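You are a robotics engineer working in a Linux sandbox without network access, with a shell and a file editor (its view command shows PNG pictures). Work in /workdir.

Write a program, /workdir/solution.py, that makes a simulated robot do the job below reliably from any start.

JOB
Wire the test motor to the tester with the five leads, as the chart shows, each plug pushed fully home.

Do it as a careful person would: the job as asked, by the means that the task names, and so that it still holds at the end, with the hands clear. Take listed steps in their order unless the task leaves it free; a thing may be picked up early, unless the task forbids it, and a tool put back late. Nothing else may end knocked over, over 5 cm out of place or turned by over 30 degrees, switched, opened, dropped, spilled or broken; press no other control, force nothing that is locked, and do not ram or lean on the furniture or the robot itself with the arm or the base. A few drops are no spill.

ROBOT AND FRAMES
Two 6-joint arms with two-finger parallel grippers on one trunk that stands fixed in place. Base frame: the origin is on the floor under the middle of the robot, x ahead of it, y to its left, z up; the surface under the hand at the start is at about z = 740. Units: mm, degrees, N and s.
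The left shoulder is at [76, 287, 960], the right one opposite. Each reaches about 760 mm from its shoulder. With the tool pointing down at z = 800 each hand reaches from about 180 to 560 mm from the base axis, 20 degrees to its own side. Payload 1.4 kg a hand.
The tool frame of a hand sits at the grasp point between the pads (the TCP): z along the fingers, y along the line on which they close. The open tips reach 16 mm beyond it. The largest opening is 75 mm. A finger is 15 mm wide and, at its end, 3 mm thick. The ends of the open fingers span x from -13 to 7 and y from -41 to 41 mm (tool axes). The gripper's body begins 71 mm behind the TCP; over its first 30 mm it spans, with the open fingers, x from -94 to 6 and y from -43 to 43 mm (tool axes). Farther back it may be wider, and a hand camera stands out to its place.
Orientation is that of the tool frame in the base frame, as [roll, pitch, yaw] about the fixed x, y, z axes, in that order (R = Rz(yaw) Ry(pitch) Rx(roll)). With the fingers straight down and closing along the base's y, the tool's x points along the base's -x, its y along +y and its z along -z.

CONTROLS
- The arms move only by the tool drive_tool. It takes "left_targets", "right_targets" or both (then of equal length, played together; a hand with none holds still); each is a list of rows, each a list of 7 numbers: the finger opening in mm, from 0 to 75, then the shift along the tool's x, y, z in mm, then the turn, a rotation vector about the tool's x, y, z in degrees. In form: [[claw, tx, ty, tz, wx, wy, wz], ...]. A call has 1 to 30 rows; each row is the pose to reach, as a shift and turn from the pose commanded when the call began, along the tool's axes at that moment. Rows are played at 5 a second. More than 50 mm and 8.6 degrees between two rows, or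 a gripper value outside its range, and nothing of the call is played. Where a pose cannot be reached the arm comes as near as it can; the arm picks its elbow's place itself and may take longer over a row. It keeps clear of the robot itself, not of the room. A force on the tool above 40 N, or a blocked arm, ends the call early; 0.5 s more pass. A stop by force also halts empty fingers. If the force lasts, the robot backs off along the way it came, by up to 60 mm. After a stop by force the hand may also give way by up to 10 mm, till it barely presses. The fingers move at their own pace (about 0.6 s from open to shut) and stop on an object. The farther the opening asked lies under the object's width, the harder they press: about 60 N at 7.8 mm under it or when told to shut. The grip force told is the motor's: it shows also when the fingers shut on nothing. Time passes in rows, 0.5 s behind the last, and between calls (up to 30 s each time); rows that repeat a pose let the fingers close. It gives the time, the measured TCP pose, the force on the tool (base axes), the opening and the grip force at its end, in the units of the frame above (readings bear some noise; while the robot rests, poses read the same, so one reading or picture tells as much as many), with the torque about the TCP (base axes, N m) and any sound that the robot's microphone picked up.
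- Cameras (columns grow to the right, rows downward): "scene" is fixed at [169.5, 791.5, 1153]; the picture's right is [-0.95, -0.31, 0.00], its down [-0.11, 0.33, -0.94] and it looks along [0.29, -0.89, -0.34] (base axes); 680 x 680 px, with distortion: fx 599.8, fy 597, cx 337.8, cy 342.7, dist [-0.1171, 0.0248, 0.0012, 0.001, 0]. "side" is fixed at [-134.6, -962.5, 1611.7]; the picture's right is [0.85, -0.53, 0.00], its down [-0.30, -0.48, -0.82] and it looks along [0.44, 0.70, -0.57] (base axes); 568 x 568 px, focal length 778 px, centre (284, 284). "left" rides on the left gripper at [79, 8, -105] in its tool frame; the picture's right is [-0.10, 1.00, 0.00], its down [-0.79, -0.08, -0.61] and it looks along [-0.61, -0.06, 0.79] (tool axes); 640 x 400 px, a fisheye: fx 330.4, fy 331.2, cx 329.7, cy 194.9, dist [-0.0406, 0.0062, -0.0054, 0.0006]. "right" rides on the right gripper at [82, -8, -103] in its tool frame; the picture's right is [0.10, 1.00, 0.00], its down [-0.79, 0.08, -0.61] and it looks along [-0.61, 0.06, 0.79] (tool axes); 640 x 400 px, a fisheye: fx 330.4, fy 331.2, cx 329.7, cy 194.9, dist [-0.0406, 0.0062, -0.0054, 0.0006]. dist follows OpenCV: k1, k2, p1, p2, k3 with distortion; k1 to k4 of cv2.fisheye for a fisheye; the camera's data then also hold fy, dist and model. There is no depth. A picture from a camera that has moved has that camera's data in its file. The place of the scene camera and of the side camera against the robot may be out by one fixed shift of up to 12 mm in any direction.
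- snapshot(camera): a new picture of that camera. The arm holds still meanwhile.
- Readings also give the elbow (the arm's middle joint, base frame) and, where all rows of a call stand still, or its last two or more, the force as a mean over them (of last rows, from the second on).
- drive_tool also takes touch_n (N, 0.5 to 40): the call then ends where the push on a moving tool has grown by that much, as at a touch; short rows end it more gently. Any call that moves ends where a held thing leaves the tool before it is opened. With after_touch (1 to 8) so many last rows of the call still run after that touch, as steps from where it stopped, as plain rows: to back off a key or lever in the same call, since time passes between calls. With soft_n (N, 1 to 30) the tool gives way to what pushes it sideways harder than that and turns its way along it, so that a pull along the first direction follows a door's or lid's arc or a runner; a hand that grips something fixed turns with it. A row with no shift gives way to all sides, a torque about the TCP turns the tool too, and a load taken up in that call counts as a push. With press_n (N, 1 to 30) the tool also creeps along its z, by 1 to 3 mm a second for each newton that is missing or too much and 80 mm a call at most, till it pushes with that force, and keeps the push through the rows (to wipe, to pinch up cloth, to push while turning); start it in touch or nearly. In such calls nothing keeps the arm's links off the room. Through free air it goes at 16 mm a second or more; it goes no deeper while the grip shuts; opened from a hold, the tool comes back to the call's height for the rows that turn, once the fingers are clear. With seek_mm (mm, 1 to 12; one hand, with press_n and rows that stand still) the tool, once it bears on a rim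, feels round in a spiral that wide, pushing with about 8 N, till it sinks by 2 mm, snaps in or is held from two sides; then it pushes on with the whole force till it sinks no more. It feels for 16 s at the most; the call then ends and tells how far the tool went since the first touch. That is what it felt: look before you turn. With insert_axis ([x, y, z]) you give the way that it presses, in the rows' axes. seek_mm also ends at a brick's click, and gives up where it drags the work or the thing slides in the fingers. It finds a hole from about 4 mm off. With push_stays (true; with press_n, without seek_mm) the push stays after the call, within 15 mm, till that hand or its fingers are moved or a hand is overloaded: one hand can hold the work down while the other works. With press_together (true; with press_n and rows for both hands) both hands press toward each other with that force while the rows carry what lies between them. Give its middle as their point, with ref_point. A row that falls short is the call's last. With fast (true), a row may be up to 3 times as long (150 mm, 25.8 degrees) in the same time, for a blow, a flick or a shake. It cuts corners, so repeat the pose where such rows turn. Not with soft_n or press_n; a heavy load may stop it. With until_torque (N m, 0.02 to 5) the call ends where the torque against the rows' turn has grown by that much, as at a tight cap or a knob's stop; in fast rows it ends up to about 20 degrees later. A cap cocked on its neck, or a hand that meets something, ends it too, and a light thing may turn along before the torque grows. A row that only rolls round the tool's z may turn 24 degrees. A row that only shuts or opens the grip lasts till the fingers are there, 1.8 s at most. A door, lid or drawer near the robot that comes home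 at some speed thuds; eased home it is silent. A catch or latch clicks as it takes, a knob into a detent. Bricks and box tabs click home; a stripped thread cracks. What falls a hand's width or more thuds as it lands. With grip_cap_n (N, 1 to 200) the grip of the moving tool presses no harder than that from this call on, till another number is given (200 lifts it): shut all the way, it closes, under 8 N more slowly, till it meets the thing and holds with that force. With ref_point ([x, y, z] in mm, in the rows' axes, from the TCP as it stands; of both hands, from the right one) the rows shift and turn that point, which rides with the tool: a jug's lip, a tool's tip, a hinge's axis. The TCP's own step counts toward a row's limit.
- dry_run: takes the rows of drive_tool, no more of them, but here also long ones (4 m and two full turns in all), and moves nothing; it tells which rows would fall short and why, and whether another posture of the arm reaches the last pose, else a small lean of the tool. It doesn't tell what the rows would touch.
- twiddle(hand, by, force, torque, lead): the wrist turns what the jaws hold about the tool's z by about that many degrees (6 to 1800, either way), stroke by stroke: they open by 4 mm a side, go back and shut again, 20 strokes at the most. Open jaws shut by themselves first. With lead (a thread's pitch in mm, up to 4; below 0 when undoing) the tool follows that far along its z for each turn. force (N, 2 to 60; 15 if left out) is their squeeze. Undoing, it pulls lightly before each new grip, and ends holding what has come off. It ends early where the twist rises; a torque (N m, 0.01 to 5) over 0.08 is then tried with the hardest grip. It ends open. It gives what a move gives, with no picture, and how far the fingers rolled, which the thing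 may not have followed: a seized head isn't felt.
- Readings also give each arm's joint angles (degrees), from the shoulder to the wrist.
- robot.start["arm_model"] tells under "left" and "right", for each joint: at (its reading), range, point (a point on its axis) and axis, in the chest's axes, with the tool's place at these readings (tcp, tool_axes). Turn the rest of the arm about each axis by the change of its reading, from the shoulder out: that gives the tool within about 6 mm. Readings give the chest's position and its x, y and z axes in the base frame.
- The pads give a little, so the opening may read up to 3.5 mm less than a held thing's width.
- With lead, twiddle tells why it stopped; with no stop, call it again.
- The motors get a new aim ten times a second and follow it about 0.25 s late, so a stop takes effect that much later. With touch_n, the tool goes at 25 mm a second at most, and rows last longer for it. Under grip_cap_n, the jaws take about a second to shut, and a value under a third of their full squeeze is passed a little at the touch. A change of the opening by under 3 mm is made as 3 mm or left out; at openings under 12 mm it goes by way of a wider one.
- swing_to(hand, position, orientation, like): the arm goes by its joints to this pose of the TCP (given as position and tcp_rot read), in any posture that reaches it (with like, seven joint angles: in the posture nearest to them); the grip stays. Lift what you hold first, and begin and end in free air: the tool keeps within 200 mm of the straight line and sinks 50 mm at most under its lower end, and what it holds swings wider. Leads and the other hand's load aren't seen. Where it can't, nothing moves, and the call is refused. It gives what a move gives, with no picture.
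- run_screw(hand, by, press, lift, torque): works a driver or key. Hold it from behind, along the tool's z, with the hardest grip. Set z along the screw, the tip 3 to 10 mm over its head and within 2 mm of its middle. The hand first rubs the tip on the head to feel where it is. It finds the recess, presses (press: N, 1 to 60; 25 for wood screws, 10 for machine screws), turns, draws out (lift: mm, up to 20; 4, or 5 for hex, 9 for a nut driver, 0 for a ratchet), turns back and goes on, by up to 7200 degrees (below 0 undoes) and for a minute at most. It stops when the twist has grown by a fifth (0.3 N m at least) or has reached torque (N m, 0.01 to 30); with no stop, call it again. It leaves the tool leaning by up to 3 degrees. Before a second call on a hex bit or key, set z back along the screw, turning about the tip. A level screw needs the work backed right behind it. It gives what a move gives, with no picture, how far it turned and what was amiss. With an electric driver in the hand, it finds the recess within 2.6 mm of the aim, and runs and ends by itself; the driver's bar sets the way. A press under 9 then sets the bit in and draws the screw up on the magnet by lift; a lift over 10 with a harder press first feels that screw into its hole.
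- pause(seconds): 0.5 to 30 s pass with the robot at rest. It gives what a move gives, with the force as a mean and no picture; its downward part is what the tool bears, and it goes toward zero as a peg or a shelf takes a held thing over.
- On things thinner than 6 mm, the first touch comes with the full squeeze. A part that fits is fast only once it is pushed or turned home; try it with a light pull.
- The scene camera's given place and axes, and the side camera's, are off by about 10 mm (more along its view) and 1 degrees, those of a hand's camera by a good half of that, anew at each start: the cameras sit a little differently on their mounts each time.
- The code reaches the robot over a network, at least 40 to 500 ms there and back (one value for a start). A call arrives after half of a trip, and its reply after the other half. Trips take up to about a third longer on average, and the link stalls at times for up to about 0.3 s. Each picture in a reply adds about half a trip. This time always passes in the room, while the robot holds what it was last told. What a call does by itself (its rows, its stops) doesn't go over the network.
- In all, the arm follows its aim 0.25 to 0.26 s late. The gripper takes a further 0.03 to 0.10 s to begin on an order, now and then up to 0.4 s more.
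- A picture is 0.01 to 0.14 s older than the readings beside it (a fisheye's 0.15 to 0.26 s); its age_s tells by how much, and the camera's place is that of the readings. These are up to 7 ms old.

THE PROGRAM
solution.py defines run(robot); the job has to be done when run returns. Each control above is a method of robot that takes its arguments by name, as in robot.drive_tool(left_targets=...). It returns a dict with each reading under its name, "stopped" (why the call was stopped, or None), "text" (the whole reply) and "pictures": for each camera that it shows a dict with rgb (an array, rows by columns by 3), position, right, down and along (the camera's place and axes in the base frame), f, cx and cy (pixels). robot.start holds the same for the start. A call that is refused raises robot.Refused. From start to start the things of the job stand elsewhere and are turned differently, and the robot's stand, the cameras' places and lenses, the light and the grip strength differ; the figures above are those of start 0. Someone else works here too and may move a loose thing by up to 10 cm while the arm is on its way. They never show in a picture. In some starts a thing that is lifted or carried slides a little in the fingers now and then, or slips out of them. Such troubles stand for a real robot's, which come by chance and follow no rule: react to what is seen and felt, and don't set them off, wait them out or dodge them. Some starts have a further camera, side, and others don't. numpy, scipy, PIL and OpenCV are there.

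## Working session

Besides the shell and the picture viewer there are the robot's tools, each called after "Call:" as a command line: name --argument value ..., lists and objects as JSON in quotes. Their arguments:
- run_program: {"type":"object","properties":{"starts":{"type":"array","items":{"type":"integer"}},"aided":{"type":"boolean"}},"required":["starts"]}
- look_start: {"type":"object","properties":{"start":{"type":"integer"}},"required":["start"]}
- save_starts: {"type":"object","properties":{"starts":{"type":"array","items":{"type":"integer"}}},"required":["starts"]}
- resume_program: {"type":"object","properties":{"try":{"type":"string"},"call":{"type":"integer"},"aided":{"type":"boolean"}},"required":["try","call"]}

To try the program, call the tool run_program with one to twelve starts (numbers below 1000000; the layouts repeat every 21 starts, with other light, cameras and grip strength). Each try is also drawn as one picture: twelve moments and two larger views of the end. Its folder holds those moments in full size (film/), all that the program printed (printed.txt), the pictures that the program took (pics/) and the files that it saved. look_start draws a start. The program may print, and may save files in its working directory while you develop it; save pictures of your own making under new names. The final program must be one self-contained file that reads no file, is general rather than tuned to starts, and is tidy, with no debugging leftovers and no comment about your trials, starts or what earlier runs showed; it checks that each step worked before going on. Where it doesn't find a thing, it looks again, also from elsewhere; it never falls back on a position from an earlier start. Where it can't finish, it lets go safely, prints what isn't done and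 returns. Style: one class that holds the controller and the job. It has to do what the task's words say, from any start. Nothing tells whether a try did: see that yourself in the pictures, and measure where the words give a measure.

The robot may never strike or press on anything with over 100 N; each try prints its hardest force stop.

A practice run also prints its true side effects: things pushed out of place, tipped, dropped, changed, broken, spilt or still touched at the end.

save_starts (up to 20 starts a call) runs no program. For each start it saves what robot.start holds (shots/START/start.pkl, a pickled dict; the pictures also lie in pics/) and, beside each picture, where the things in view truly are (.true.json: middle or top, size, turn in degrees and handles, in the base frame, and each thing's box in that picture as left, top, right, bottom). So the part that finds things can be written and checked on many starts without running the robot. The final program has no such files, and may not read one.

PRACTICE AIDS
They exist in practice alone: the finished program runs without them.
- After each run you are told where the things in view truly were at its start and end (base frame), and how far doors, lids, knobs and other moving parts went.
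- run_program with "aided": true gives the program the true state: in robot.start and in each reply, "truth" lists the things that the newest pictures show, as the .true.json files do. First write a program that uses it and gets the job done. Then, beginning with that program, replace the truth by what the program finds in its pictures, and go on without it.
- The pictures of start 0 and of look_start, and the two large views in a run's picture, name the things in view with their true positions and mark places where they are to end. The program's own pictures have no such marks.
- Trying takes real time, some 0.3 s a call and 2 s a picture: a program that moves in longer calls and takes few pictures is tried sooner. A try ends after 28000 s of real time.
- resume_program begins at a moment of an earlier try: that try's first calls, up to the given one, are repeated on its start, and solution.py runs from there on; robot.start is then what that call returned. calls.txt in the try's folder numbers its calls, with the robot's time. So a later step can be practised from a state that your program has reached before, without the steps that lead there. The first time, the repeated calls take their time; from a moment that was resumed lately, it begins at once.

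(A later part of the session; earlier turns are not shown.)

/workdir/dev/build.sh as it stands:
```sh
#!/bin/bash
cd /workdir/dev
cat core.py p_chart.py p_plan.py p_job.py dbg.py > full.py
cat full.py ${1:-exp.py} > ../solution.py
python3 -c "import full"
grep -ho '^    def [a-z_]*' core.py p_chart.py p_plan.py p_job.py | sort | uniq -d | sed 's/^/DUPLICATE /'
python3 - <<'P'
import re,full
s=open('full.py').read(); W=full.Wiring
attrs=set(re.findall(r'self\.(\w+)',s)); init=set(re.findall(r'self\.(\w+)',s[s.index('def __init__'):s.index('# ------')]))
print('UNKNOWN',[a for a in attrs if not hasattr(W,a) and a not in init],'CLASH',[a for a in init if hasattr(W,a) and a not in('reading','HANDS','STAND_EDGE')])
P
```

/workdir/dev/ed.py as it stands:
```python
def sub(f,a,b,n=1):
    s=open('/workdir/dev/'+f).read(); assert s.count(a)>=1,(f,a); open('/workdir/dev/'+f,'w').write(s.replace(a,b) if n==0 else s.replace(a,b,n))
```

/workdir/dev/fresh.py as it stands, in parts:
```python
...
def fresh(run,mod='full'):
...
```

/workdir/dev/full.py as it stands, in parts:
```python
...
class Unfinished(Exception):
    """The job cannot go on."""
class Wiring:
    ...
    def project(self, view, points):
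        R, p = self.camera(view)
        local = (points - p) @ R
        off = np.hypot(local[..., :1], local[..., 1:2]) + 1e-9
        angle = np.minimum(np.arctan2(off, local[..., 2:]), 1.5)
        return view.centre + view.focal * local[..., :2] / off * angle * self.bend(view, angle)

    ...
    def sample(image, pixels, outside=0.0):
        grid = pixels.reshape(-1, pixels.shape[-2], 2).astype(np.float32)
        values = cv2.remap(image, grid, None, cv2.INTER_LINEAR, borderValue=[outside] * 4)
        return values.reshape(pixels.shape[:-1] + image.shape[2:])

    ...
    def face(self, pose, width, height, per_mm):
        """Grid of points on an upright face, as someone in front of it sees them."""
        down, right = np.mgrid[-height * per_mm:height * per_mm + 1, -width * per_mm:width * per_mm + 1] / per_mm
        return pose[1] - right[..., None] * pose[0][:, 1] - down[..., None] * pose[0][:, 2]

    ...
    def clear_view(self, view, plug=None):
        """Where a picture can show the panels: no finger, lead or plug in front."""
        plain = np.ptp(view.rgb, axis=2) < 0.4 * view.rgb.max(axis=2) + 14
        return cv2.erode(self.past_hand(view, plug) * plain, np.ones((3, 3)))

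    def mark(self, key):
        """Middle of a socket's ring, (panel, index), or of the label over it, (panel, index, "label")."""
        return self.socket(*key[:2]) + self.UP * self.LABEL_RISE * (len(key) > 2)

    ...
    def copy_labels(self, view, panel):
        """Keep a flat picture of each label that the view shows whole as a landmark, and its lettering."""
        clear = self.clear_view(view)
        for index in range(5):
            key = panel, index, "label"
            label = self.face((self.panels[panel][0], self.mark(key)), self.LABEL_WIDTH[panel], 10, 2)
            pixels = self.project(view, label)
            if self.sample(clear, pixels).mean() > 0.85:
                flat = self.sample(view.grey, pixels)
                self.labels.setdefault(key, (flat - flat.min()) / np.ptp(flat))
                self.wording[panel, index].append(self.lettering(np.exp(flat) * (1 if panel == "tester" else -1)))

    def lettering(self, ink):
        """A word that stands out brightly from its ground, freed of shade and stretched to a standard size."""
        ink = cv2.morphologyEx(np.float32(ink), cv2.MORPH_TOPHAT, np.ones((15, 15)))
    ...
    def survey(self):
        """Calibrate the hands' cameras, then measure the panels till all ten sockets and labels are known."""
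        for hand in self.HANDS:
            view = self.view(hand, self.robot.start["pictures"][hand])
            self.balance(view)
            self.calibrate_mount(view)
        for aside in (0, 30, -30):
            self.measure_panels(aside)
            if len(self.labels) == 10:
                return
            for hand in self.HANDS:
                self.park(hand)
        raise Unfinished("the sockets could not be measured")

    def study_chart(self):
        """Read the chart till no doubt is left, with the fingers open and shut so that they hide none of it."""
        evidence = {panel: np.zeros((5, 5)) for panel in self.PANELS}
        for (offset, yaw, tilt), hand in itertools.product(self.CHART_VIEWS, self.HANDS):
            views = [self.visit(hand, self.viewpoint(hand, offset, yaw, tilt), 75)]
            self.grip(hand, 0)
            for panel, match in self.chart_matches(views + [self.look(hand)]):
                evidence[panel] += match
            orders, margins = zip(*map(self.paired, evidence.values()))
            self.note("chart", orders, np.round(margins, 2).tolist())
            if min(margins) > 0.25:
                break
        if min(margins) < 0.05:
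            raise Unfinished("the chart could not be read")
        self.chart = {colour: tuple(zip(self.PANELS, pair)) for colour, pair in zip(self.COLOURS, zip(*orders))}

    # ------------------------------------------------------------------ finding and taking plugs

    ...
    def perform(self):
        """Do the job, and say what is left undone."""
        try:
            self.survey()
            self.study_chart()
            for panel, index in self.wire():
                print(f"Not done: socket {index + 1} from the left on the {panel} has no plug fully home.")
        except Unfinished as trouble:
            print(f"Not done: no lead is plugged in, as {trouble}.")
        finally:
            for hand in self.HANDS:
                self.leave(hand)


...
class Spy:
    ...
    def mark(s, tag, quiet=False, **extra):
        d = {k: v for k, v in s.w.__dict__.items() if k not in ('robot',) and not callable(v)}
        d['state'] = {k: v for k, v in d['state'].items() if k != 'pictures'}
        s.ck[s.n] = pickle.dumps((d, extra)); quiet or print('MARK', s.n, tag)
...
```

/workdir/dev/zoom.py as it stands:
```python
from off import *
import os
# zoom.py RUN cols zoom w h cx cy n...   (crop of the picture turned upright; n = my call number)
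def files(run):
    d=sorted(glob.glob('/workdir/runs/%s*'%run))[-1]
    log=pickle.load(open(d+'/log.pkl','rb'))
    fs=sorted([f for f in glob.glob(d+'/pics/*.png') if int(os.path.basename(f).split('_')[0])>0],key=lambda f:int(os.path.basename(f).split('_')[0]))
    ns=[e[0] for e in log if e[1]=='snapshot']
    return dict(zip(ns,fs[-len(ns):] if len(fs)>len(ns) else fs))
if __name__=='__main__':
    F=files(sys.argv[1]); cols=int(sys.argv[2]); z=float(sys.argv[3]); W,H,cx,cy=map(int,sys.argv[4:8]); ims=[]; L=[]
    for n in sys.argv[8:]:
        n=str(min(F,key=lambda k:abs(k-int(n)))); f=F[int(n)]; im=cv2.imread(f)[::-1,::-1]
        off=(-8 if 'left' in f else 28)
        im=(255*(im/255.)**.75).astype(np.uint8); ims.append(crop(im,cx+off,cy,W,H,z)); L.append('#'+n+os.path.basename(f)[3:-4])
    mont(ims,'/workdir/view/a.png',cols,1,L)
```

View /workdir/view/a.png

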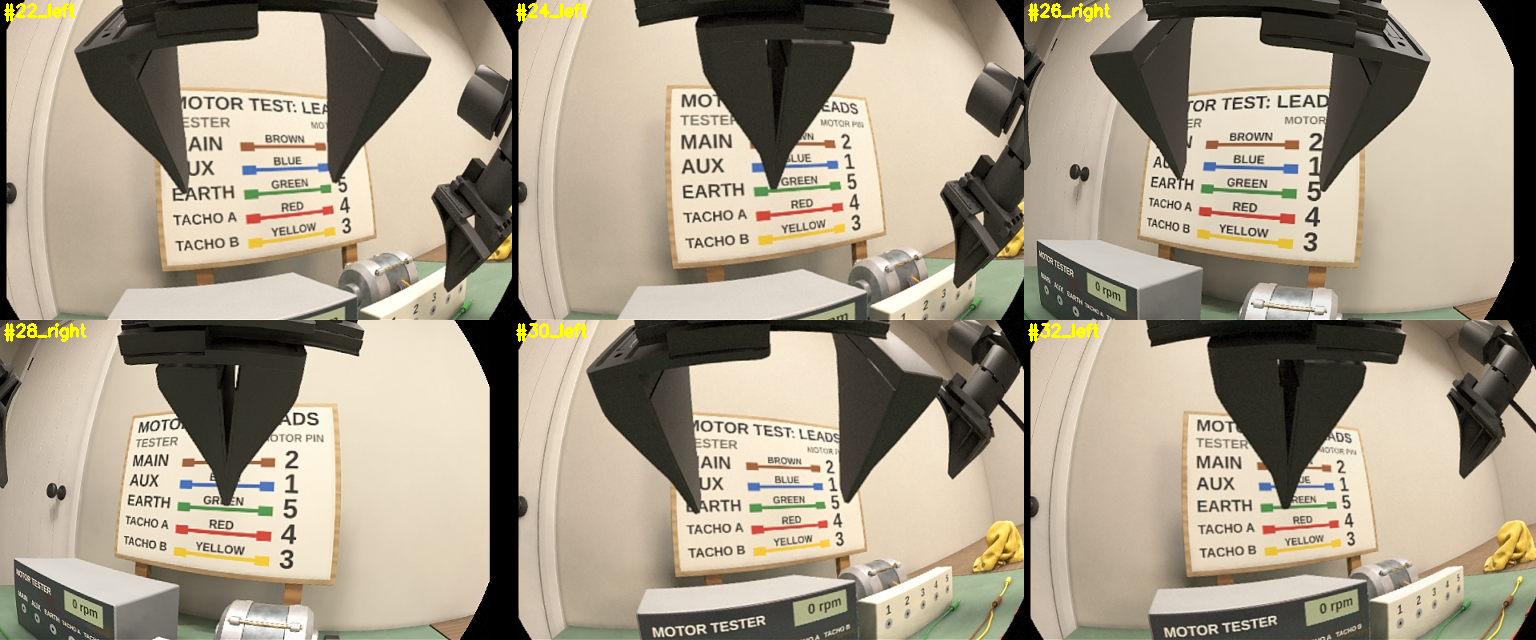

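```bash
cd /workdir/dev; cat fresh.py; cat > t63.py <<'E'
from fresh import *
import full
run=sys.argv[1]
w=fresh(run); store=[]
oc=w.copy_labels
def cl(view,panel): store.append((view,panel)); oc(view,panel)
w.copy_labels=cl
w.survey()
rows=[]
for panel in w.PANELS:
  for view,p in store:
    if p!=panel: continue
    row=[];row2=[]
    for i in range(5):
        label = w.face((w.panels[panel][0], w.mark((panel,i,'label'))), w.LABEL_WIDTH[panel], 10, 2)
        px=w.project(view,label); flat=w.sample(view.grey,px); c=w.sample(w.clear_view(view),px).mean()
        f=(flat-flat.min())/np.ptp(flat)
        let=w.lettering(np.exp(flat)*(1 if panel=='tester' else -1))
        a=np.zeros((44,200)); a[:f.shape[0],:f.shape[1]]=f[:44,:200]*(1 if c>.85 else .4); a[:32,96:]=let
        row.append(a)
    rows.append(np.hstack(row))
cv2.imwrite('../view/a.png',cv2.resize((np.vstack(rows)*255).clip(0,255).astype(np.uint8),None,fx=1.5,fy=1.5))
d={k:v for k,v in w.__dict__.items() if k not in('robot',) and not callable(v)}
d['state']={k:v for k,v in d['state'].items() if k!='pictures'}
pickle.dump((d,store),open('/tmp/t63.pkl','wb'))
E
python3 t63.py 042_start186 && echo ok
```

```text
"""fresh(run): a Wiring of the current code whose robot replays a run's log from its start (moves are not checked)"""
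from off import *
from zoom import files
import os
class End(BaseException): pass
def fresh(run,mod='full'):
    d=sorted(glob.glob('/workdir/runs/%s*'%run))[-1]; s=int(d.split('start')[-1].split('_')[0])
    log={e[0]:e for e in pickle.load(open(d+'/log.pkl','rb'))}; F=files(run)
    class R:
        Refused=ZeroDivisionError; n=0; start=pickle.load(open(d+'/start.pkl','rb')) if os.path.exists(d+'/start.pkl') else load(s)
        def snapshot(s,camera):
            while True:
                s.n+=1
                if s.n not in log: raise End
                if log[s.n][1]=='snapshot': break
                s.w.state=log[s.n][3]
            assert log[s.n][2]['camera']==camera,(s.n,camera)
            return {'pictures':{camera:pic(F[s.n][:-4])}}
        def drive_tool(s,**k):
            while s.n+1 in log and log[s.n+1][1]!='snapshot': s.n+=1; s.w.state=log[s.n][3]
            return s.w.state
    r=R(); w=importlib.import_module(mod).Wiring(r); r.w=w; w.travel=lambda *a: r.drive_tool()
    return w
ok
```

View /workdir/view/a.png

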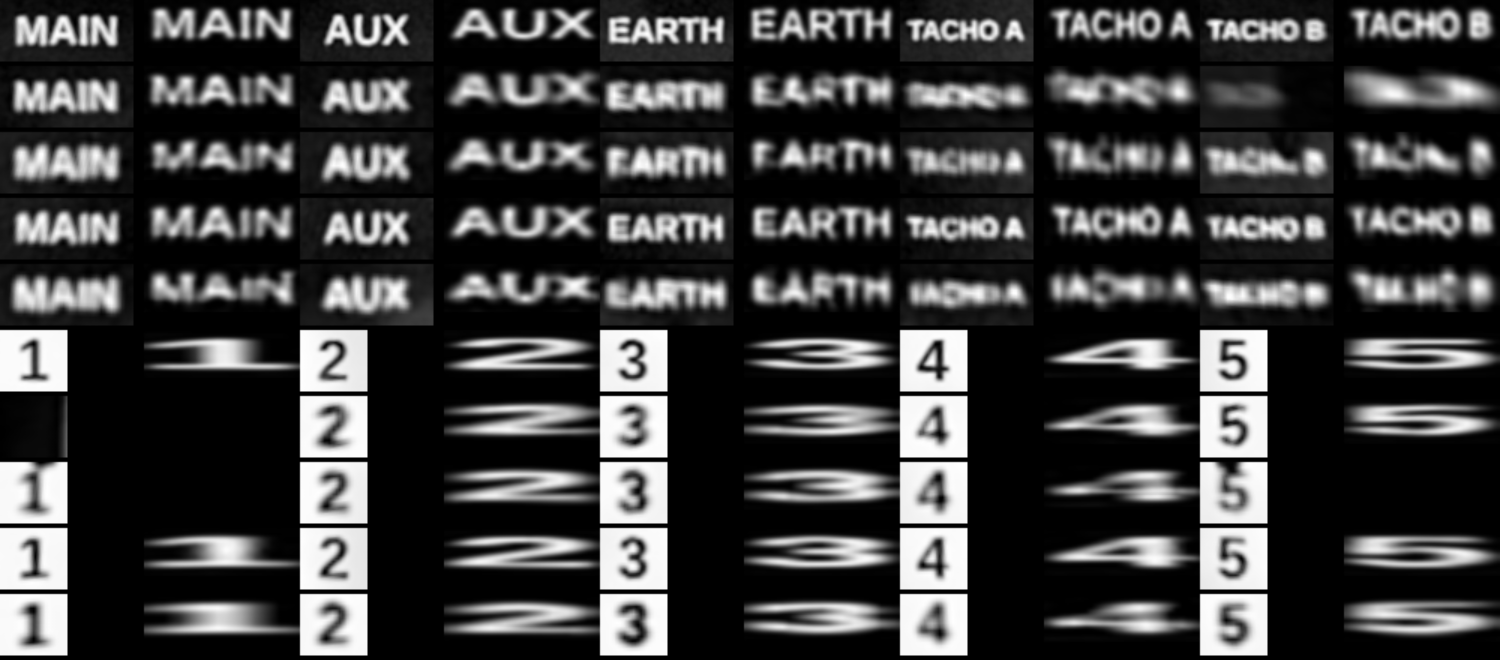

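```bash
cd /workdir/dev; python3 - <<'E'
from ed import sub
sub('p_chart.py','''            if self.sample(clear, pixels).mean() > 0.85:
                flat = self.sample(view.grey, pixels)
                self.labels.setdefault(key, (flat - flat.min()) / np.ptp(flat))
                self.wording[panel, index].append(self.lettering(np.exp(flat) * (1 if panel == "tester" else -1)))
''','''            flat = self.sample(view.grey, pixels)
            word = self.lettering(np.exp(flat) * (1 if panel == "tester" else -1))
            if self.sample(clear, pixels).mean() > 0.85 and word.any():
                self.labels.setdefault(key, (flat - flat.min()) / np.ptp(flat))
                self.wording[panel, index].append(word)
''')
sub('p_job.py','''        """Calibrate the hands' cameras, then measure the panels till all ten sockets and labels are known."""''','''        """Calibrate the hands' cameras, then measure the panels till all labels are known and match the chart."""''')
sub('p_job.py','''            if len(self.labels) == 10:
                return
''','''            if len(self.labels) == 10 and self.study_chart():
                return
''')
sub('p_job.py','''raise Unfinished("the sockets could not be measured")''','''raise Unfinished("the sockets' labels and the chart could not be read")''')
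sub('p_job.py','''        """Read the chart till no doubt is left, with the fingers open and shut so that they hide none of it."""''','''        """Read the chart, with the fingers open and shut so that they hide none of it; tells whether it is clear."""''')
sub('p_job.py','''        if min(margins) < 0.05:
            raise Unfinished("the chart could not be read")
        self.chart = {colour: tuple(zip(self.PANELS, pair)) for colour, pair in zip(self.COLOURS, zip(*orders))}
''','''        self.chart = {colour: tuple(zip(self.PANELS, pair)) for colour, pair in zip(self.COLOURS, zip(*orders))}
        return min(margins) > 0.05
''')
sub('p_job.py','''            self.survey()
            self.study_chart()
''','''            self.survey()
''')
E
./build.sh; cat > t64.py <<'E'
from fresh import *
import full
for run in sys.argv[1:]:
    w=fresh(run); w.note=lambda *a,**k: print(run,*a) if a[0]=='chart' else None
    try: w.survey(); print(w.chart)
    except End: print('end')
E
python3 t64.py 042_start186; cat tries.sh; cat brief.sh; ./tries.sh 042_start194 'green (motor' | cut -c1-260 | head -70
```

```text
UNKNOWN [] CLASH []
042_start186 chart ([0, 3, 4, 2, 1], [1, 3, 2, 4, 0]) [0.23, 0.7]
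042_start186 chart ([0, 3, 4, 2, 1], [1, 3, 2, 4, 0]) [0.46, 1.55]
{'brown': (('tester', 0), ('motor', 1)), 'red': (('tester', 3), ('motor', 3)), 'yellow': (('tester', 4), ('motor', 2)), 'green': (('tester', 2), ('motor', 4)), 'blue': (('tester', 1), ('motor', 0))}
#!/bin/bash
# tries.sh RUN 'colour (panel n' : the attempts on one socket
awk -v k="PLAN $2" '/ PLAN | TUG |MARK/{on=index($0,k)>0} /TUG/{print} on' /workdir/runs/$1/notes.txt | grep -v " sight \| press (.[0-9] \| press ((12\| scan " | sed -E 's/PLAN [a-z]+ \([a-z]+ [0-9]\)/PLAN/; s/\.0\b//g; s/(down [-0-9.]+) \[ *([-0-9.]+) +([-0-9.]+) +([-0-9.]+)[^]]*\].*/\1 (\2 \3 \4)/' | cut -c1-${W:-105}
#!/bin/bash
# brief.sh RUN [from to [pattern]]
f=$(ls -d /workdir/runs/$1* | tail -1)/notes.txt
awk -v a=${2:-0} -v b=${3:-99999} '{n=substr($1,2)+0} n>=a&&n<=b' $f | grep -E "${4:-PLAN|RAKE|STOP|seat|travel|REFUS|survey}" | grep -v "${X:-the arm was blocked}" | sed 's/ (right hand)//; s/ (left hand)//; s/the force on the tool passed its limit/force/; s/\.0\b//g' | cut -c1-${W:-130}
#353 PLAN right {0 41 0 0 -8.7 0 23 1.3 21} None False
#357 spot 0.65 0.86 54 (335 -402 743 y-83 p0.9) T(343 -397 747 t90) 0
#362 down 1.5 (-1.6 0.4 2.)
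#363 gap 11.6 [10.4 0. 5. ] [ 0. -0.]
#365 held 0.63 0.63 [ 9.2 -0.4 4.5] [0.8 0.1]
#373 press (6 3.5) tip [6.2 0. 1.1] 
#378 press (6 3.5) tip [-2.7 -0.1 -3.2] 
#382 held 0.50 0.60 [17. -0.2 3.9] [-0.9 14.6]
#387 down 1.5 (0.5 0.2 2.2)
#393 PLAN right {0 15 0 0 0 0 23 1.2 35.3} (([ 331.1 -493.5 746.5]) (-74.59133597667872)) False
#397 spot 0.60 0.75 97 (336 -400 740 y-75 p-0.2) T(345 -400 746 t90) 0
#401 down -1.5 (-1.8 1.5 0.4)
#405 down 1.5 (-0.6 -0.2 2.3)
#406 gap 11.6 [1.3 0. 6.2] [ 0. 26.]
#415 down -1.5 (-3.6 9.7 0.5)
#458 PLAN right {0 41 0 0 -8.7 0 23 1.3 20.9} None False
#462 spot 0.68 0.74 57 (325 -470 743 y-93 p1.8) T(335 -466 747 t90) 0
#467 down 1.5 (-0.7 -0. 1.6)
#468 gap 11.6 [10.5 0. 4.8] [0. 0.1]
#470 held 0.65 0.65 [ 7.3 -0.4 4.6] [0.4 0.1]
#478 press (6 3.5) tip [-1.7 0.1 -2. ] 
#482 held 0.47 0.59 [15.4 -0.1 3.1] [-0.6 13.8]
#487 down 1.5 (-0.1 -0. 2.3)
#493 PLAN right {0 -10 0 0 0 0 23 1.5 28.7} (([ 251.1 -517.1 746.5]) (-88.78919693857736)) False
#497 spot 0.62 0.90 96 (324 -459 741 y-89 p-0) T(335 -464 746 t90) 0
#501 down -1.5 (-1.4 1.3 1.1)
#502 gap 11.9 [3. 0. 8.4] [ 0. 51.5]
#514 down -10.5 (-4.3 38.6 1.9)
#554 PLAN right {0 41 0 0 -8.7 0 23 1.3 21.3} None False
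#558 spot 0.66 0.74 51 (254 -466 743 y-96 p1.1) T(264 -459 747 t90) 0
#562 down 4.5 (-2.6 0.8 2.4)
#563 gap 11.6 [9.3 0. 4.6] [ 0. -0.1]
#565 held 0.63 0.64 [ 4.8 -0.5 4.5] [1. 0.]
#575 press (6 3.5) tip [-1.6 -0.1 -0.8] 
#579 held 0.50 0.59 [ 4.8 -0.5 4.5] [1. 0.]
#581 held 0.50 0.59 [ 4.8 -0.5 4.5] [1. 0.]
#583 held 0.51 0.59 [ 4.8 -0.5 4.5] [1. 0.]
#585 held 0.51 0.60 [ 4.8 -0.5 4.5] [1. 0.]
#587 held 0.51 0.60 [ 4.8 -0.5 4.5] [1. 0.]
#588 press (6 3.5) tip [ 1.5 -0.3 -2.9] 
#592 held 0.50 0.60 [ 4.8 -0.5 4.5] [1. 0.]
#594 held 0.50 0.61 [ 4.8 -0.5 4.5] [1. 0.]
#596 held 0.50 0.59 [ 4.8 -0.5 4.5] [1. 0.]
#597 press (6 3.5) tip [ 0.4 0.3 -2.4] 
#601 held 0.50 0.60 [ 4.8 -0.5 4.5] [1. 0.]
#602 press (6 3.5) tip [ 2.3 0.4 -2.7] 
#606 held 0.50 0.60 [ 4.8 -0.5 4.5] [1. 0.]
#607 press (6 3.5) tip [ 2.4 -0.4 -2.8] 
#611 held 0.50 0.60 [ 4.8 -0.5 4.5] [1. 0.]
#613 held 0.50 0.61 [ 4.8 -0.5 4.5] [1. 0.]
#615 held 0.51 0.60 [ 4.8 -0.5 4.5] [1. 0.]
#616 press (6 3.5) tip [ 0.4 -0.8 -3.6] 
#620 held 0.47 0.61 [ 5.7 -0.4 4.1] [ 0.4 10.7]
#625 down 1.5 (-2.5 0.6 3.)
#720 PLAN right {0 -10 0 0 0 0 23 1.5 28.5} (([ 271.1 -578.5 746.5]) (-79.1000664746908)) False
#724 spot 0.58 0.83 97 (250 -441 741 y-79 p-0.1) T(262 -444 747 t90) 0
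#728 down 1.5 (-1.9 3. 2.3)
#733 down -1.5 (-0.6 0.2 1.4)
#734 gap 11.6 [2.3 0. 7.5] [ 0. 51.2]
#746 down -10.5 (-2.1 81.8 13.7)
#753 PLAN right {0 41 0 0 -8.7 0 23 1.3 20.7} None False
#758 spot 0.67 0.85 48 (280 -462 744 y-114 p1.1) T(293 -459 747 t89) 0
#762 down 1.5 (-3. 0.8 2.1)
#763 gap 11.6 [9.3 0. 4.4] [ 0. -0.2]
#765 held 0.66 0.66 [12.3 -0.3 4.1] [ 0.6 -0.3]
#773 press (6 3.5) tip [4. 0.1 0.5] 
#775 STOP right row 7 (right hand): the arm was blocked
#775 press ((15.994165311272816) 24) tip [ 5.2 -0.7 -0. ] 
#780 down 1.5 (7.9 -0.2 2.2)
#787 PLAN right {0 41 0 0 -8.7 0 23 5.1 20.4} None False
```

```bash
cd /workdir/dev; ls ../runs/042_start194/ ../runs/042_start194/film; grep -E "survey|PLAN" ../runs/042_start194/notes.txt | cut -c1-150 | head -24; cat ../runs/042_start194/printed.txt | head
```

```text
../runs/042_start194/:
calls.txt
ck.pkl
film
film.png
log.pkl
notes.txt
pics
printed.txt
solution.py
start.pkl

../runs/042_start194/film:
00_0s.png
01_76s.png
02_160s.png
03_320s.png
04_617s.png
05_859s.png
06_1318s.png
07_1805s.png
08_2348s.png
09_2741s.png
10_3198s.png
11_3614s.png
#20 survey [10 10 10 10 10 10 9 9 10 8] [0.3 0.1 0.2 0.4 0.2 0.2 0.5 0.5 0.2 0.2] (([421.1 40. ]) (0.6)) (([ 423.6 -232. ]) (0.6)) 171.5
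#40 PLAN blue (motor 0) right {90.0 -33.0 0.0 0.0 0.0 1.0 44.0 17.2 2.8} (([ 271.1 -358.1 746.5]) (-89.8005873526594)) False
#68 PLAN green (tester 2) right {0.0 15.0 -12.0 0.0 0.0 0.0 23.0 6.0 10.5} (([351.1 150. 746.5]) (86.90251792371065)) False
#101 PLAN green (tester 2) right {0.0 41.0 0.0 0.0 -8.7 0.0 23.0 1.3 17.7} None False
#132 PLAN brown (motor 1) right {24.0 41.0 0.0 0.0 -8.7 0.0 30.0 5.5 21.2} None False
#164 PLAN blue (tester 1) left {-90.0 -33.0 0.0 0.0 0.0 1.0 44.0 14.3 4.8} (([331.1 216.7 746.5]) (91.95337273956568)) False
#185 PLAN yellow (motor 2) right {0.0 41.0 0.0 0.0 -8.7 0.0 23.0 1.3 11.8} None False
#218 PLAN yellow (motor 2) right {12.0 41.0 0.0 0.0 -8.7 0.0 26.1 4.5 22.4} None False
#246 PLAN blue (motor 0) left {0.0 41.0 0.0 0.0 -8.7 0.0 23.0 1.3 21.8} None False
#280 PLAN red (tester 3) right {0.0 41.0 0.0 0.0 -8.7 0.0 23.0 2.5 10.0} None False
#319 PLAN blue (tester 1) right {0.0 41.0 0.0 0.0 -8.7 0.0 23.0 1.3 21.3} None False
#353 PLAN green (motor 4) right {0.0 41.0 0.0 0.0 -8.7 0.0 23.0 1.3 21.0} None False
#393 PLAN green (motor 4) right {0.0 15.0 0.0 0.0 0.0 0.0 23.0 1.2 35.3} (([ 331.1 -493.5 746.5]) (-74.59133597667872)) False
#421 PLAN yellow (tester 4) right {0.0 41.0 0.0 0.0 -8.7 0.0 23.0 1.3 21.6} None False
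#458 PLAN green (motor 4) right {0.0 41.0 0.0 0.0 -8.7 0.0 23.0 1.3 20.9} None False
#493 PLAN green (motor 4) right {0.0 -10.0 0.0 0.0 0.0 0.0 23.0 1.5 28.7} (([ 251.1 -517.1 746.5]) (-88.78919693857736)) False
#521 PLAN brown (tester 0) right {0.0 41.0 0.0 0.0 -8.7 0.0 23.0 1.3 21.2} None False
#554 PLAN green (motor 4) right {0.0 41.0 0.0 0.0 -8.7 0.0 23.0 1.3 21.3} None False
#631 PLAN red (motor 3) right {-12.0 41.0 0.0 0.0 -8.7 0.0 26.1 3.1 9.7} None False
#662 PLAN red (motor 3) right {0.0 -10.0 0.0 0.0 0.0 0.0 23.0 1.3 9.8} (([ 291.1 -547.6 746.5]) (-86.95586710471885)) False
#687 PLAN red (motor 3) right {0.0 41.0 0.0 0.0 -8.7 0.0 23.0 1.3 21.5} None False
#720 PLAN green (motor 4) right {0.0 -10.0 0.0 0.0 0.0 0.0 23.0 1.5 28.5} (([ 271.1 -578.5 746.5]) (-79.1000664746908)) False
#753 PLAN green (motor 4) right {0.0 41.0 0.0 0.0 -8.7 0.0 23.0 1.3 20.7} None False
#787 PLAN green (motor 4) right {0.0 41.0 0.0 0.0 -8.7 0.0 23.0 5.1 20.4} None False
Not done: socket 5 from the left on the motor has no plug fully home.
9 filled {'t1': 1, 'm2': 1, 'm4': 21, 'm3': 1} rounds 6
```

```bash
cd /workdir/dev; python3 zoom.py 042_start194 3 0.8 640 400 320 200 352 357 365 372 377 382 462 470 477 && echo ok;  W=200 ./brief.sh 042_start194 353 392 '.'; W=200 ./brief.sh 042_start194 458 492 '.'
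```

```text
ok
#353 scan 2 brown 2.62 (292 251 746 y90 p0.1) T(305 248 747 t90) red 2.66 (242 -416 746 y-85 p0.2) T(253 -420 747 t90) yellow 2.71 (235 198 746 y105 p-0) T(247 195 747 t90) green 2.49 (332 -392 746 y-
#353 PLAN green (motor 4) right {0 41 0 0 -8.7 0 23 1.3 21} None False
#357 spot 0.65 0.86 54 (335 -402 743 y-83 p0.9) T(343 -397 747 t90) 0
#362 down 1.5 [-1.6 0.4 2. -0.1 0.3 0. ] [-1 0.2 4.4]
#363 gap 11.6 [10.4 0. 5. ] [ 0. -0.]
#365 held 0.63 0.63 [ 9.2 -0.4 4.5] [0.8 0.1]
#368 sight 7 True tip [-23.9 -0.1 6.5] bias [ 0.1 1. 1. 0.1 0.1 -0.1] (372 -322 791 y-0 p0.1) T(381 -327 791 t91)
#370 sight 7 True tip [-5.2 -0.6 -1.7] bias [ 0.1 -0.6 1.9 0.2 0.5 -0.4] (390 -323 784 y1 p-0.8) T(400 -328 783 t90)
#372 sight 7 True tip [-3.8 0.6 0.3] bias [-0.8 -0.6 2.1 0.1 0.7 -0.6] (392 -322 785 y0 p0.1) T(402 -326 784 t91)
#373 press (6 3.5) tip [6.2 0. 1.1] 
#374 press (12 8) tip [10.2 -0.4 1.7] 
#377 sight 7 True tip [-3.8 0.3 -0.7] bias [-0.6 -0.8 2.3 0.2 1. -0.4] (392 -322 784 y1 p0.1) T(402 -327 783 t91)
#378 press (6 3.5) tip [-2.7 -0.1 -3.2] 
#379 press (12 8) tip [-0.8 0.2 -6.8] 
#382 sight 6 False tip [-2.7 0.8 0.4] bias [ 0.4 -0.4 2.3 0.1 1. -0.2] (393 -322 785 y1 p0) T(402 -326 787 t102)
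#382 held 0.50 0.60 [17. -0.2 3.9] [-0.9 14.6]
#387 down 1.5 [ 0.5 0.2 2.2 -0. -0. 0. ] [-1.6 0.3 4.9]
#389 MARK right
#458 scan 2 brown 2.69 (293 253 746 y96 p0.2) T(307 250 747 t90) red 2.65 (243 -416 746 y-85 p0.2) T(252 -420 747 t90) green 2.47 (326 -461 746 y-93 p0.2) T(335 -466 747 t90)
#458 PLAN green (motor 4) right {0 41 0 0 -8.7 0 23 1.3 20.9} None False
#462 spot 0.68 0.74 57 (325 -470 743 y-93 p1.8) T(335 -466 747 t90) 0
#467 down 1.5 [-0.7 -0. 1.6 0.1 0.1 -0.1] [-0.9 0.3 2.9]
#468 gap 11.6 [10.5 0. 4.8] [0. 0.1]
#470 held 0.65 0.65 [ 7.3 -0.4 4.6] [0.4 0.1]
#473 sight 6 False tip [-23. -3.9 9. ] bias [ 0.5 0. 2.2 0.1 1. -0.3] (373 -326 794 y-0 p-0.9) T(381 -331 793 t91)
#475 sight 7 True tip [-4.2 -1. -0.9] bias [-0.1 -0.4 2.4 0.2 1.2 -0.3] (391 -323 784 y1 p-0.1) T(401 -328 783 t92)
#477 sight 7 True tip [-2.9 0.3 0.1] bias [-0.9 -0.3 2.6 0.2 1.3 -0.5] (393 -322 785 y0 p-0.4) T(403 -326 784 t92)
#478 press (6 3.5) tip [-1.7 0.1 -2. ] 
#479 press (12 8) tip [ 0.1 0.2 -5.2] 
#482 sight 5 False tip [-2.3 1.5 -3. ] bias [ 0.6 -0.4 2.5 0.2 1.3 -0.1] (393 -321 782 y1 p-0.2) T(401 -326 783 t101)
#482 held 0.47 0.59 [15.4 -0.1 3.1] [-0.6 13.8]
#487 down 1.5 [-0.1 -0. 2.3 0.1 0.2 0.2] [0.5 1.3 4.6]
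#489 MARK right
```

View /workdir/view/a.png

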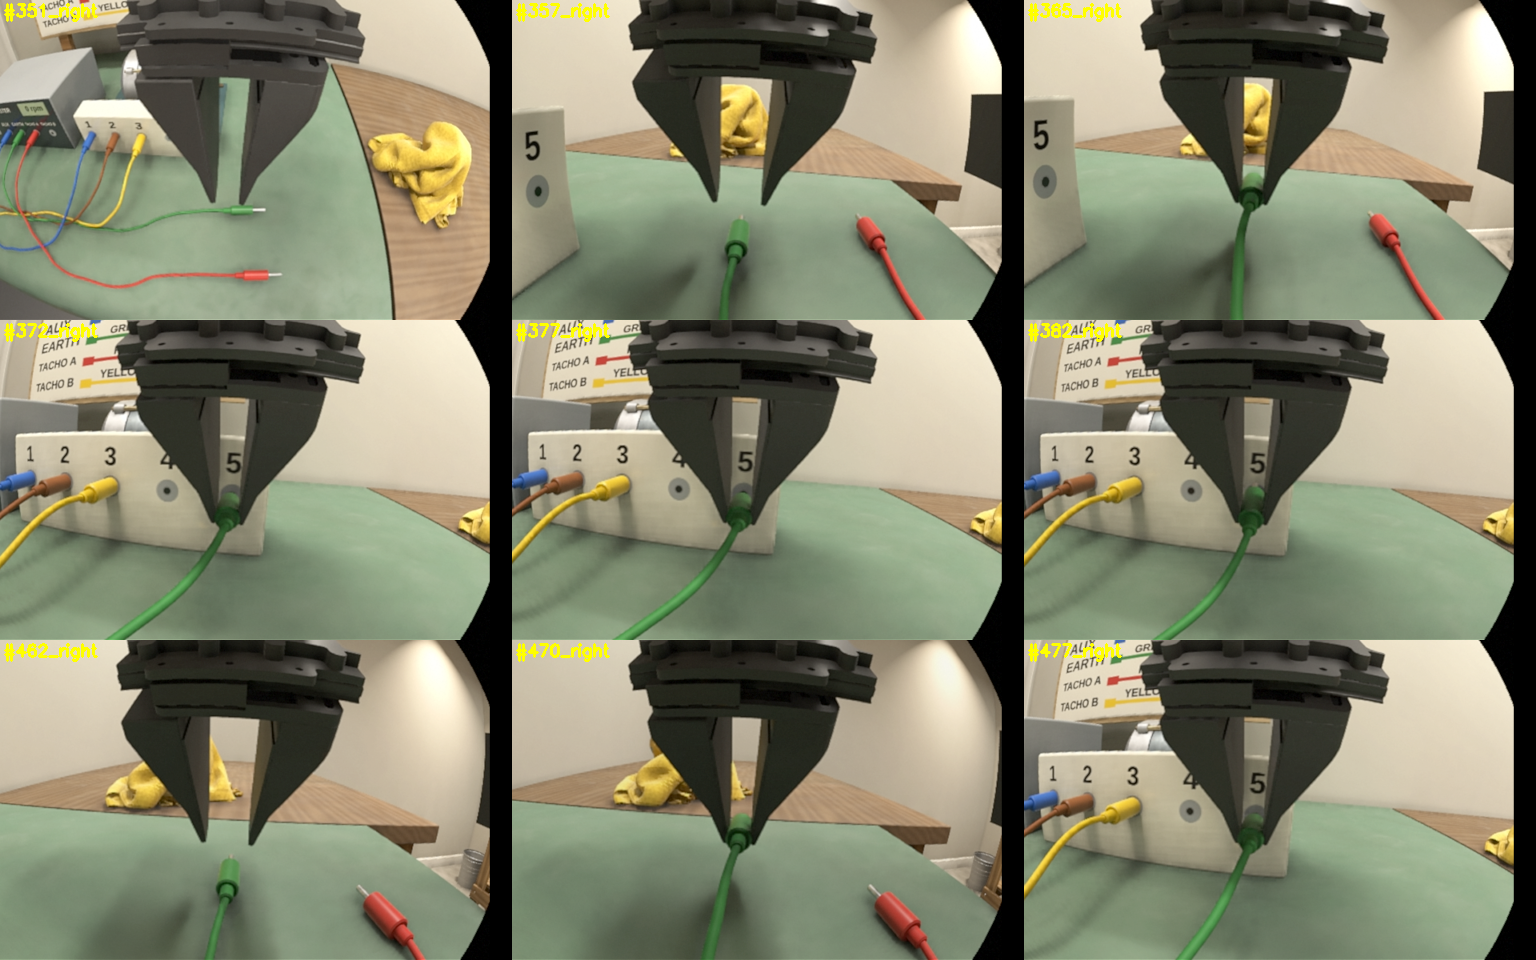

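```bash
cd /workdir/dev; cat > t65.py <<'E'
import glob,re,sys,numpy as np,pickle
rows=[]
for f in sorted(glob.glob('../runs/0[34][0-9]_*/notes.txt')):
    run=f.split('/')[2]
    if run[:3] not in ('033','037','040','042'): continue
    L=[l for l in open(f)]
    vec=lambda s:[float(x) for x in re.findall(r'-?\d+\.?\d*',s)]
    hand=None
    for i,l in enumerate(L):
        if ' PLAN ' in l: m=re.search(r'PLAN (\w+) \((\w+) (\d)\) (\w+)',l); col,pan,idx,hand=m.groups(); k=0; g=None;h=None
        if ' gap ' in l: g=vec(l.split('[')[1]); h=None
        if ' held ' in l and 'felt' not in l and h is None: h=vec(l.split('[')[1])
        if 'press (6 3.5)' in l:
            a=vec(l.split('tip')[1]); j=i+1
            while 'press (12 8)' not in L[j]: j+=1
            b=vec(L[j].split('tip')[1]); snap='SNAP' in L[j]; pushed=False; slid=False
            for q in L[j+1:j+4]:
                if 'press ((' in q: pushed=True; snap|='SNAP' in q
                if 'press (6' in q or 'PLAN' in q: break
                if ' held ' in q and 'felt' not in q and abs(vec(q.split('[')[2])[1])>5.5: slid=True
            s=[q for q in L[max(0,i-3):i] if ' sight ' in q]; pre=vec(s[-1].split('tip')[1].split(']')[0]) if s else [0,0,0]
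            rows.append(dict(run=run,n=l.split()[0],col=col,pan=pan,idx=int(idx),hand=hand,k=k,a=a,b=b,pre=pre,snap=snap,pushed=pushed,slid=slid,g=g,h=h)); k+=1
pickle.dump(rows,open('/tmp/probes.pkl','wb'))
print(len(rows))
A=np.array([r['a'][0] for r in rows]); S=np.array([r['snap'] for r in rows]); P=np.array([r['pushed'] for r in rows]); SL=np.array([r['slid'] for r in rows])
B=np.array([r['b'][0] for r in rows])
for lo in range(-7,11):
    m=(A>=lo)&(A<lo+1)
    print('touch %3d n %3d snap %3d pushed-nosnap %3d miss %3d slid %3d  incr(snap) %s incr(miss) %s'%(lo,m.sum(),(m&S).sum(),(m&P&~S).sum(),(m&~P&~S).sum(),(m&SL).sum(),np.percentile((B-A)[m&S],[10,50,90]).round(1) if (m&S).any() else '',np.percentile((B-A)[m&~P&~S],[10,50,90]).round(1) if (m&~P&~S).any() else ''))
E
python3 t65.py
```

```text
Traceback (most recent call last):
  File "/workdir/dev/t65.py", line 12, in <module>
    if ' held ' in l and 'felt' not in l and h is None: h=vec(l.split('[')[1])
                                                              ~~~~~~~~~~~~^^^
IndexError: list index out of range
```

```bash
cd /workdir/dev; sed -i "s/if ' held ' in l and 'felt' not in l and h is None/if ' held 0' in l and h is None/; s/if ' held ' in q and 'felt' not in q and/if ' held 0' in q and/" t65.py; python3 t65.py
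```

```text
762
touch  -7 n   0 snap   0 pushed-nosnap   0 miss   0 slid   0  incr(snap)  incr(miss) 
touch  -6 n   3 snap   0 pushed-nosnap   0 miss   3 slid   1  incr(snap)  incr(miss) [1.6 2.  2.3]
touch  -5 n   2 snap   0 pushed-nosnap   0 miss   2 slid   1  incr(snap)  incr(miss) [1.6 2.2 2.9]
touch  -4 n   6 snap   0 pushed-nosnap   0 miss   6 slid   1  incr(snap)  incr(miss) [1.6 2.  4.1]
touch  -3 n  13 snap   1 pushed-nosnap   0 miss  12 slid   4  incr(snap) [12.7 12.7 12.7] incr(miss) [1.5 2.1 5.6]
touch  -2 n  24 snap   0 pushed-nosnap   0 miss  24 slid   4  incr(snap)  incr(miss) [1.3 1.7 4.6]
touch  -1 n  32 snap   0 pushed-nosnap   0 miss  32 slid   0  incr(snap)  incr(miss) [1.3 1.7 5.5]
touch   0 n  53 snap   2 pushed-nosnap   1 miss  50 slid   7  incr(snap) [11.3 12.2 13. ] incr(miss) [1.4 1.7 3.1]
touch   1 n  54 snap   3 pushed-nosnap   5 miss  46 slid   1  incr(snap) [5.6 5.6 7.5] incr(miss) [1.2 1.7 2.6]
touch   2 n  46 snap  10 pushed-nosnap   1 miss  35 slid   1  incr(snap) [ 6.6  7.8 11.8] incr(miss) [1.3 2.  3.2]
touch   3 n  51 snap  26 pushed-nosnap   4 miss  21 slid   4  incr(snap) [5.6 7.5 8.4] incr(miss) [1.2 2.1 3.3]
touch   4 n  94 snap  66 pushed-nosnap   7 miss  21 slid   1  incr(snap) [7.2 7.9 8.7] incr(miss) [1.4 1.9 4.1]
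touch   5 n 135 snap 108 pushed-nosnap  17 miss  10 slid   0  incr(snap) [7.2 7.9 8.5] incr(miss) [1.3 1.8 3.5]
touch   6 n 155 snap 134 pushed-nosnap  14 miss   7 slid   0  incr(snap) [7.3 8.  8.6] incr(miss) [ 2.3  4.  10. ]
touch   7 n  59 snap  43 pushed-nosnap   6 miss  10 slid   0  incr(snap) [7.5 8.  8.5] incr(miss) [1.7 6.  8.8]
touch   8 n  20 snap   5 pushed-nosnap   3 miss  12 slid   0  incr(snap) [7.1 7.6 7.8] incr(miss) [1.4 7.8 8.5]
touch   9 n   6 snap   0 pushed-nosnap   1 miss   5 slid   0  incr(snap)  incr(miss) [1.9 3.2 3.7]
touch  10 n   2 snap   0 pushed-nosnap   0 miss   2 slid   0  incr(snap)  incr(miss) [1.5 2.3 3.1]
```

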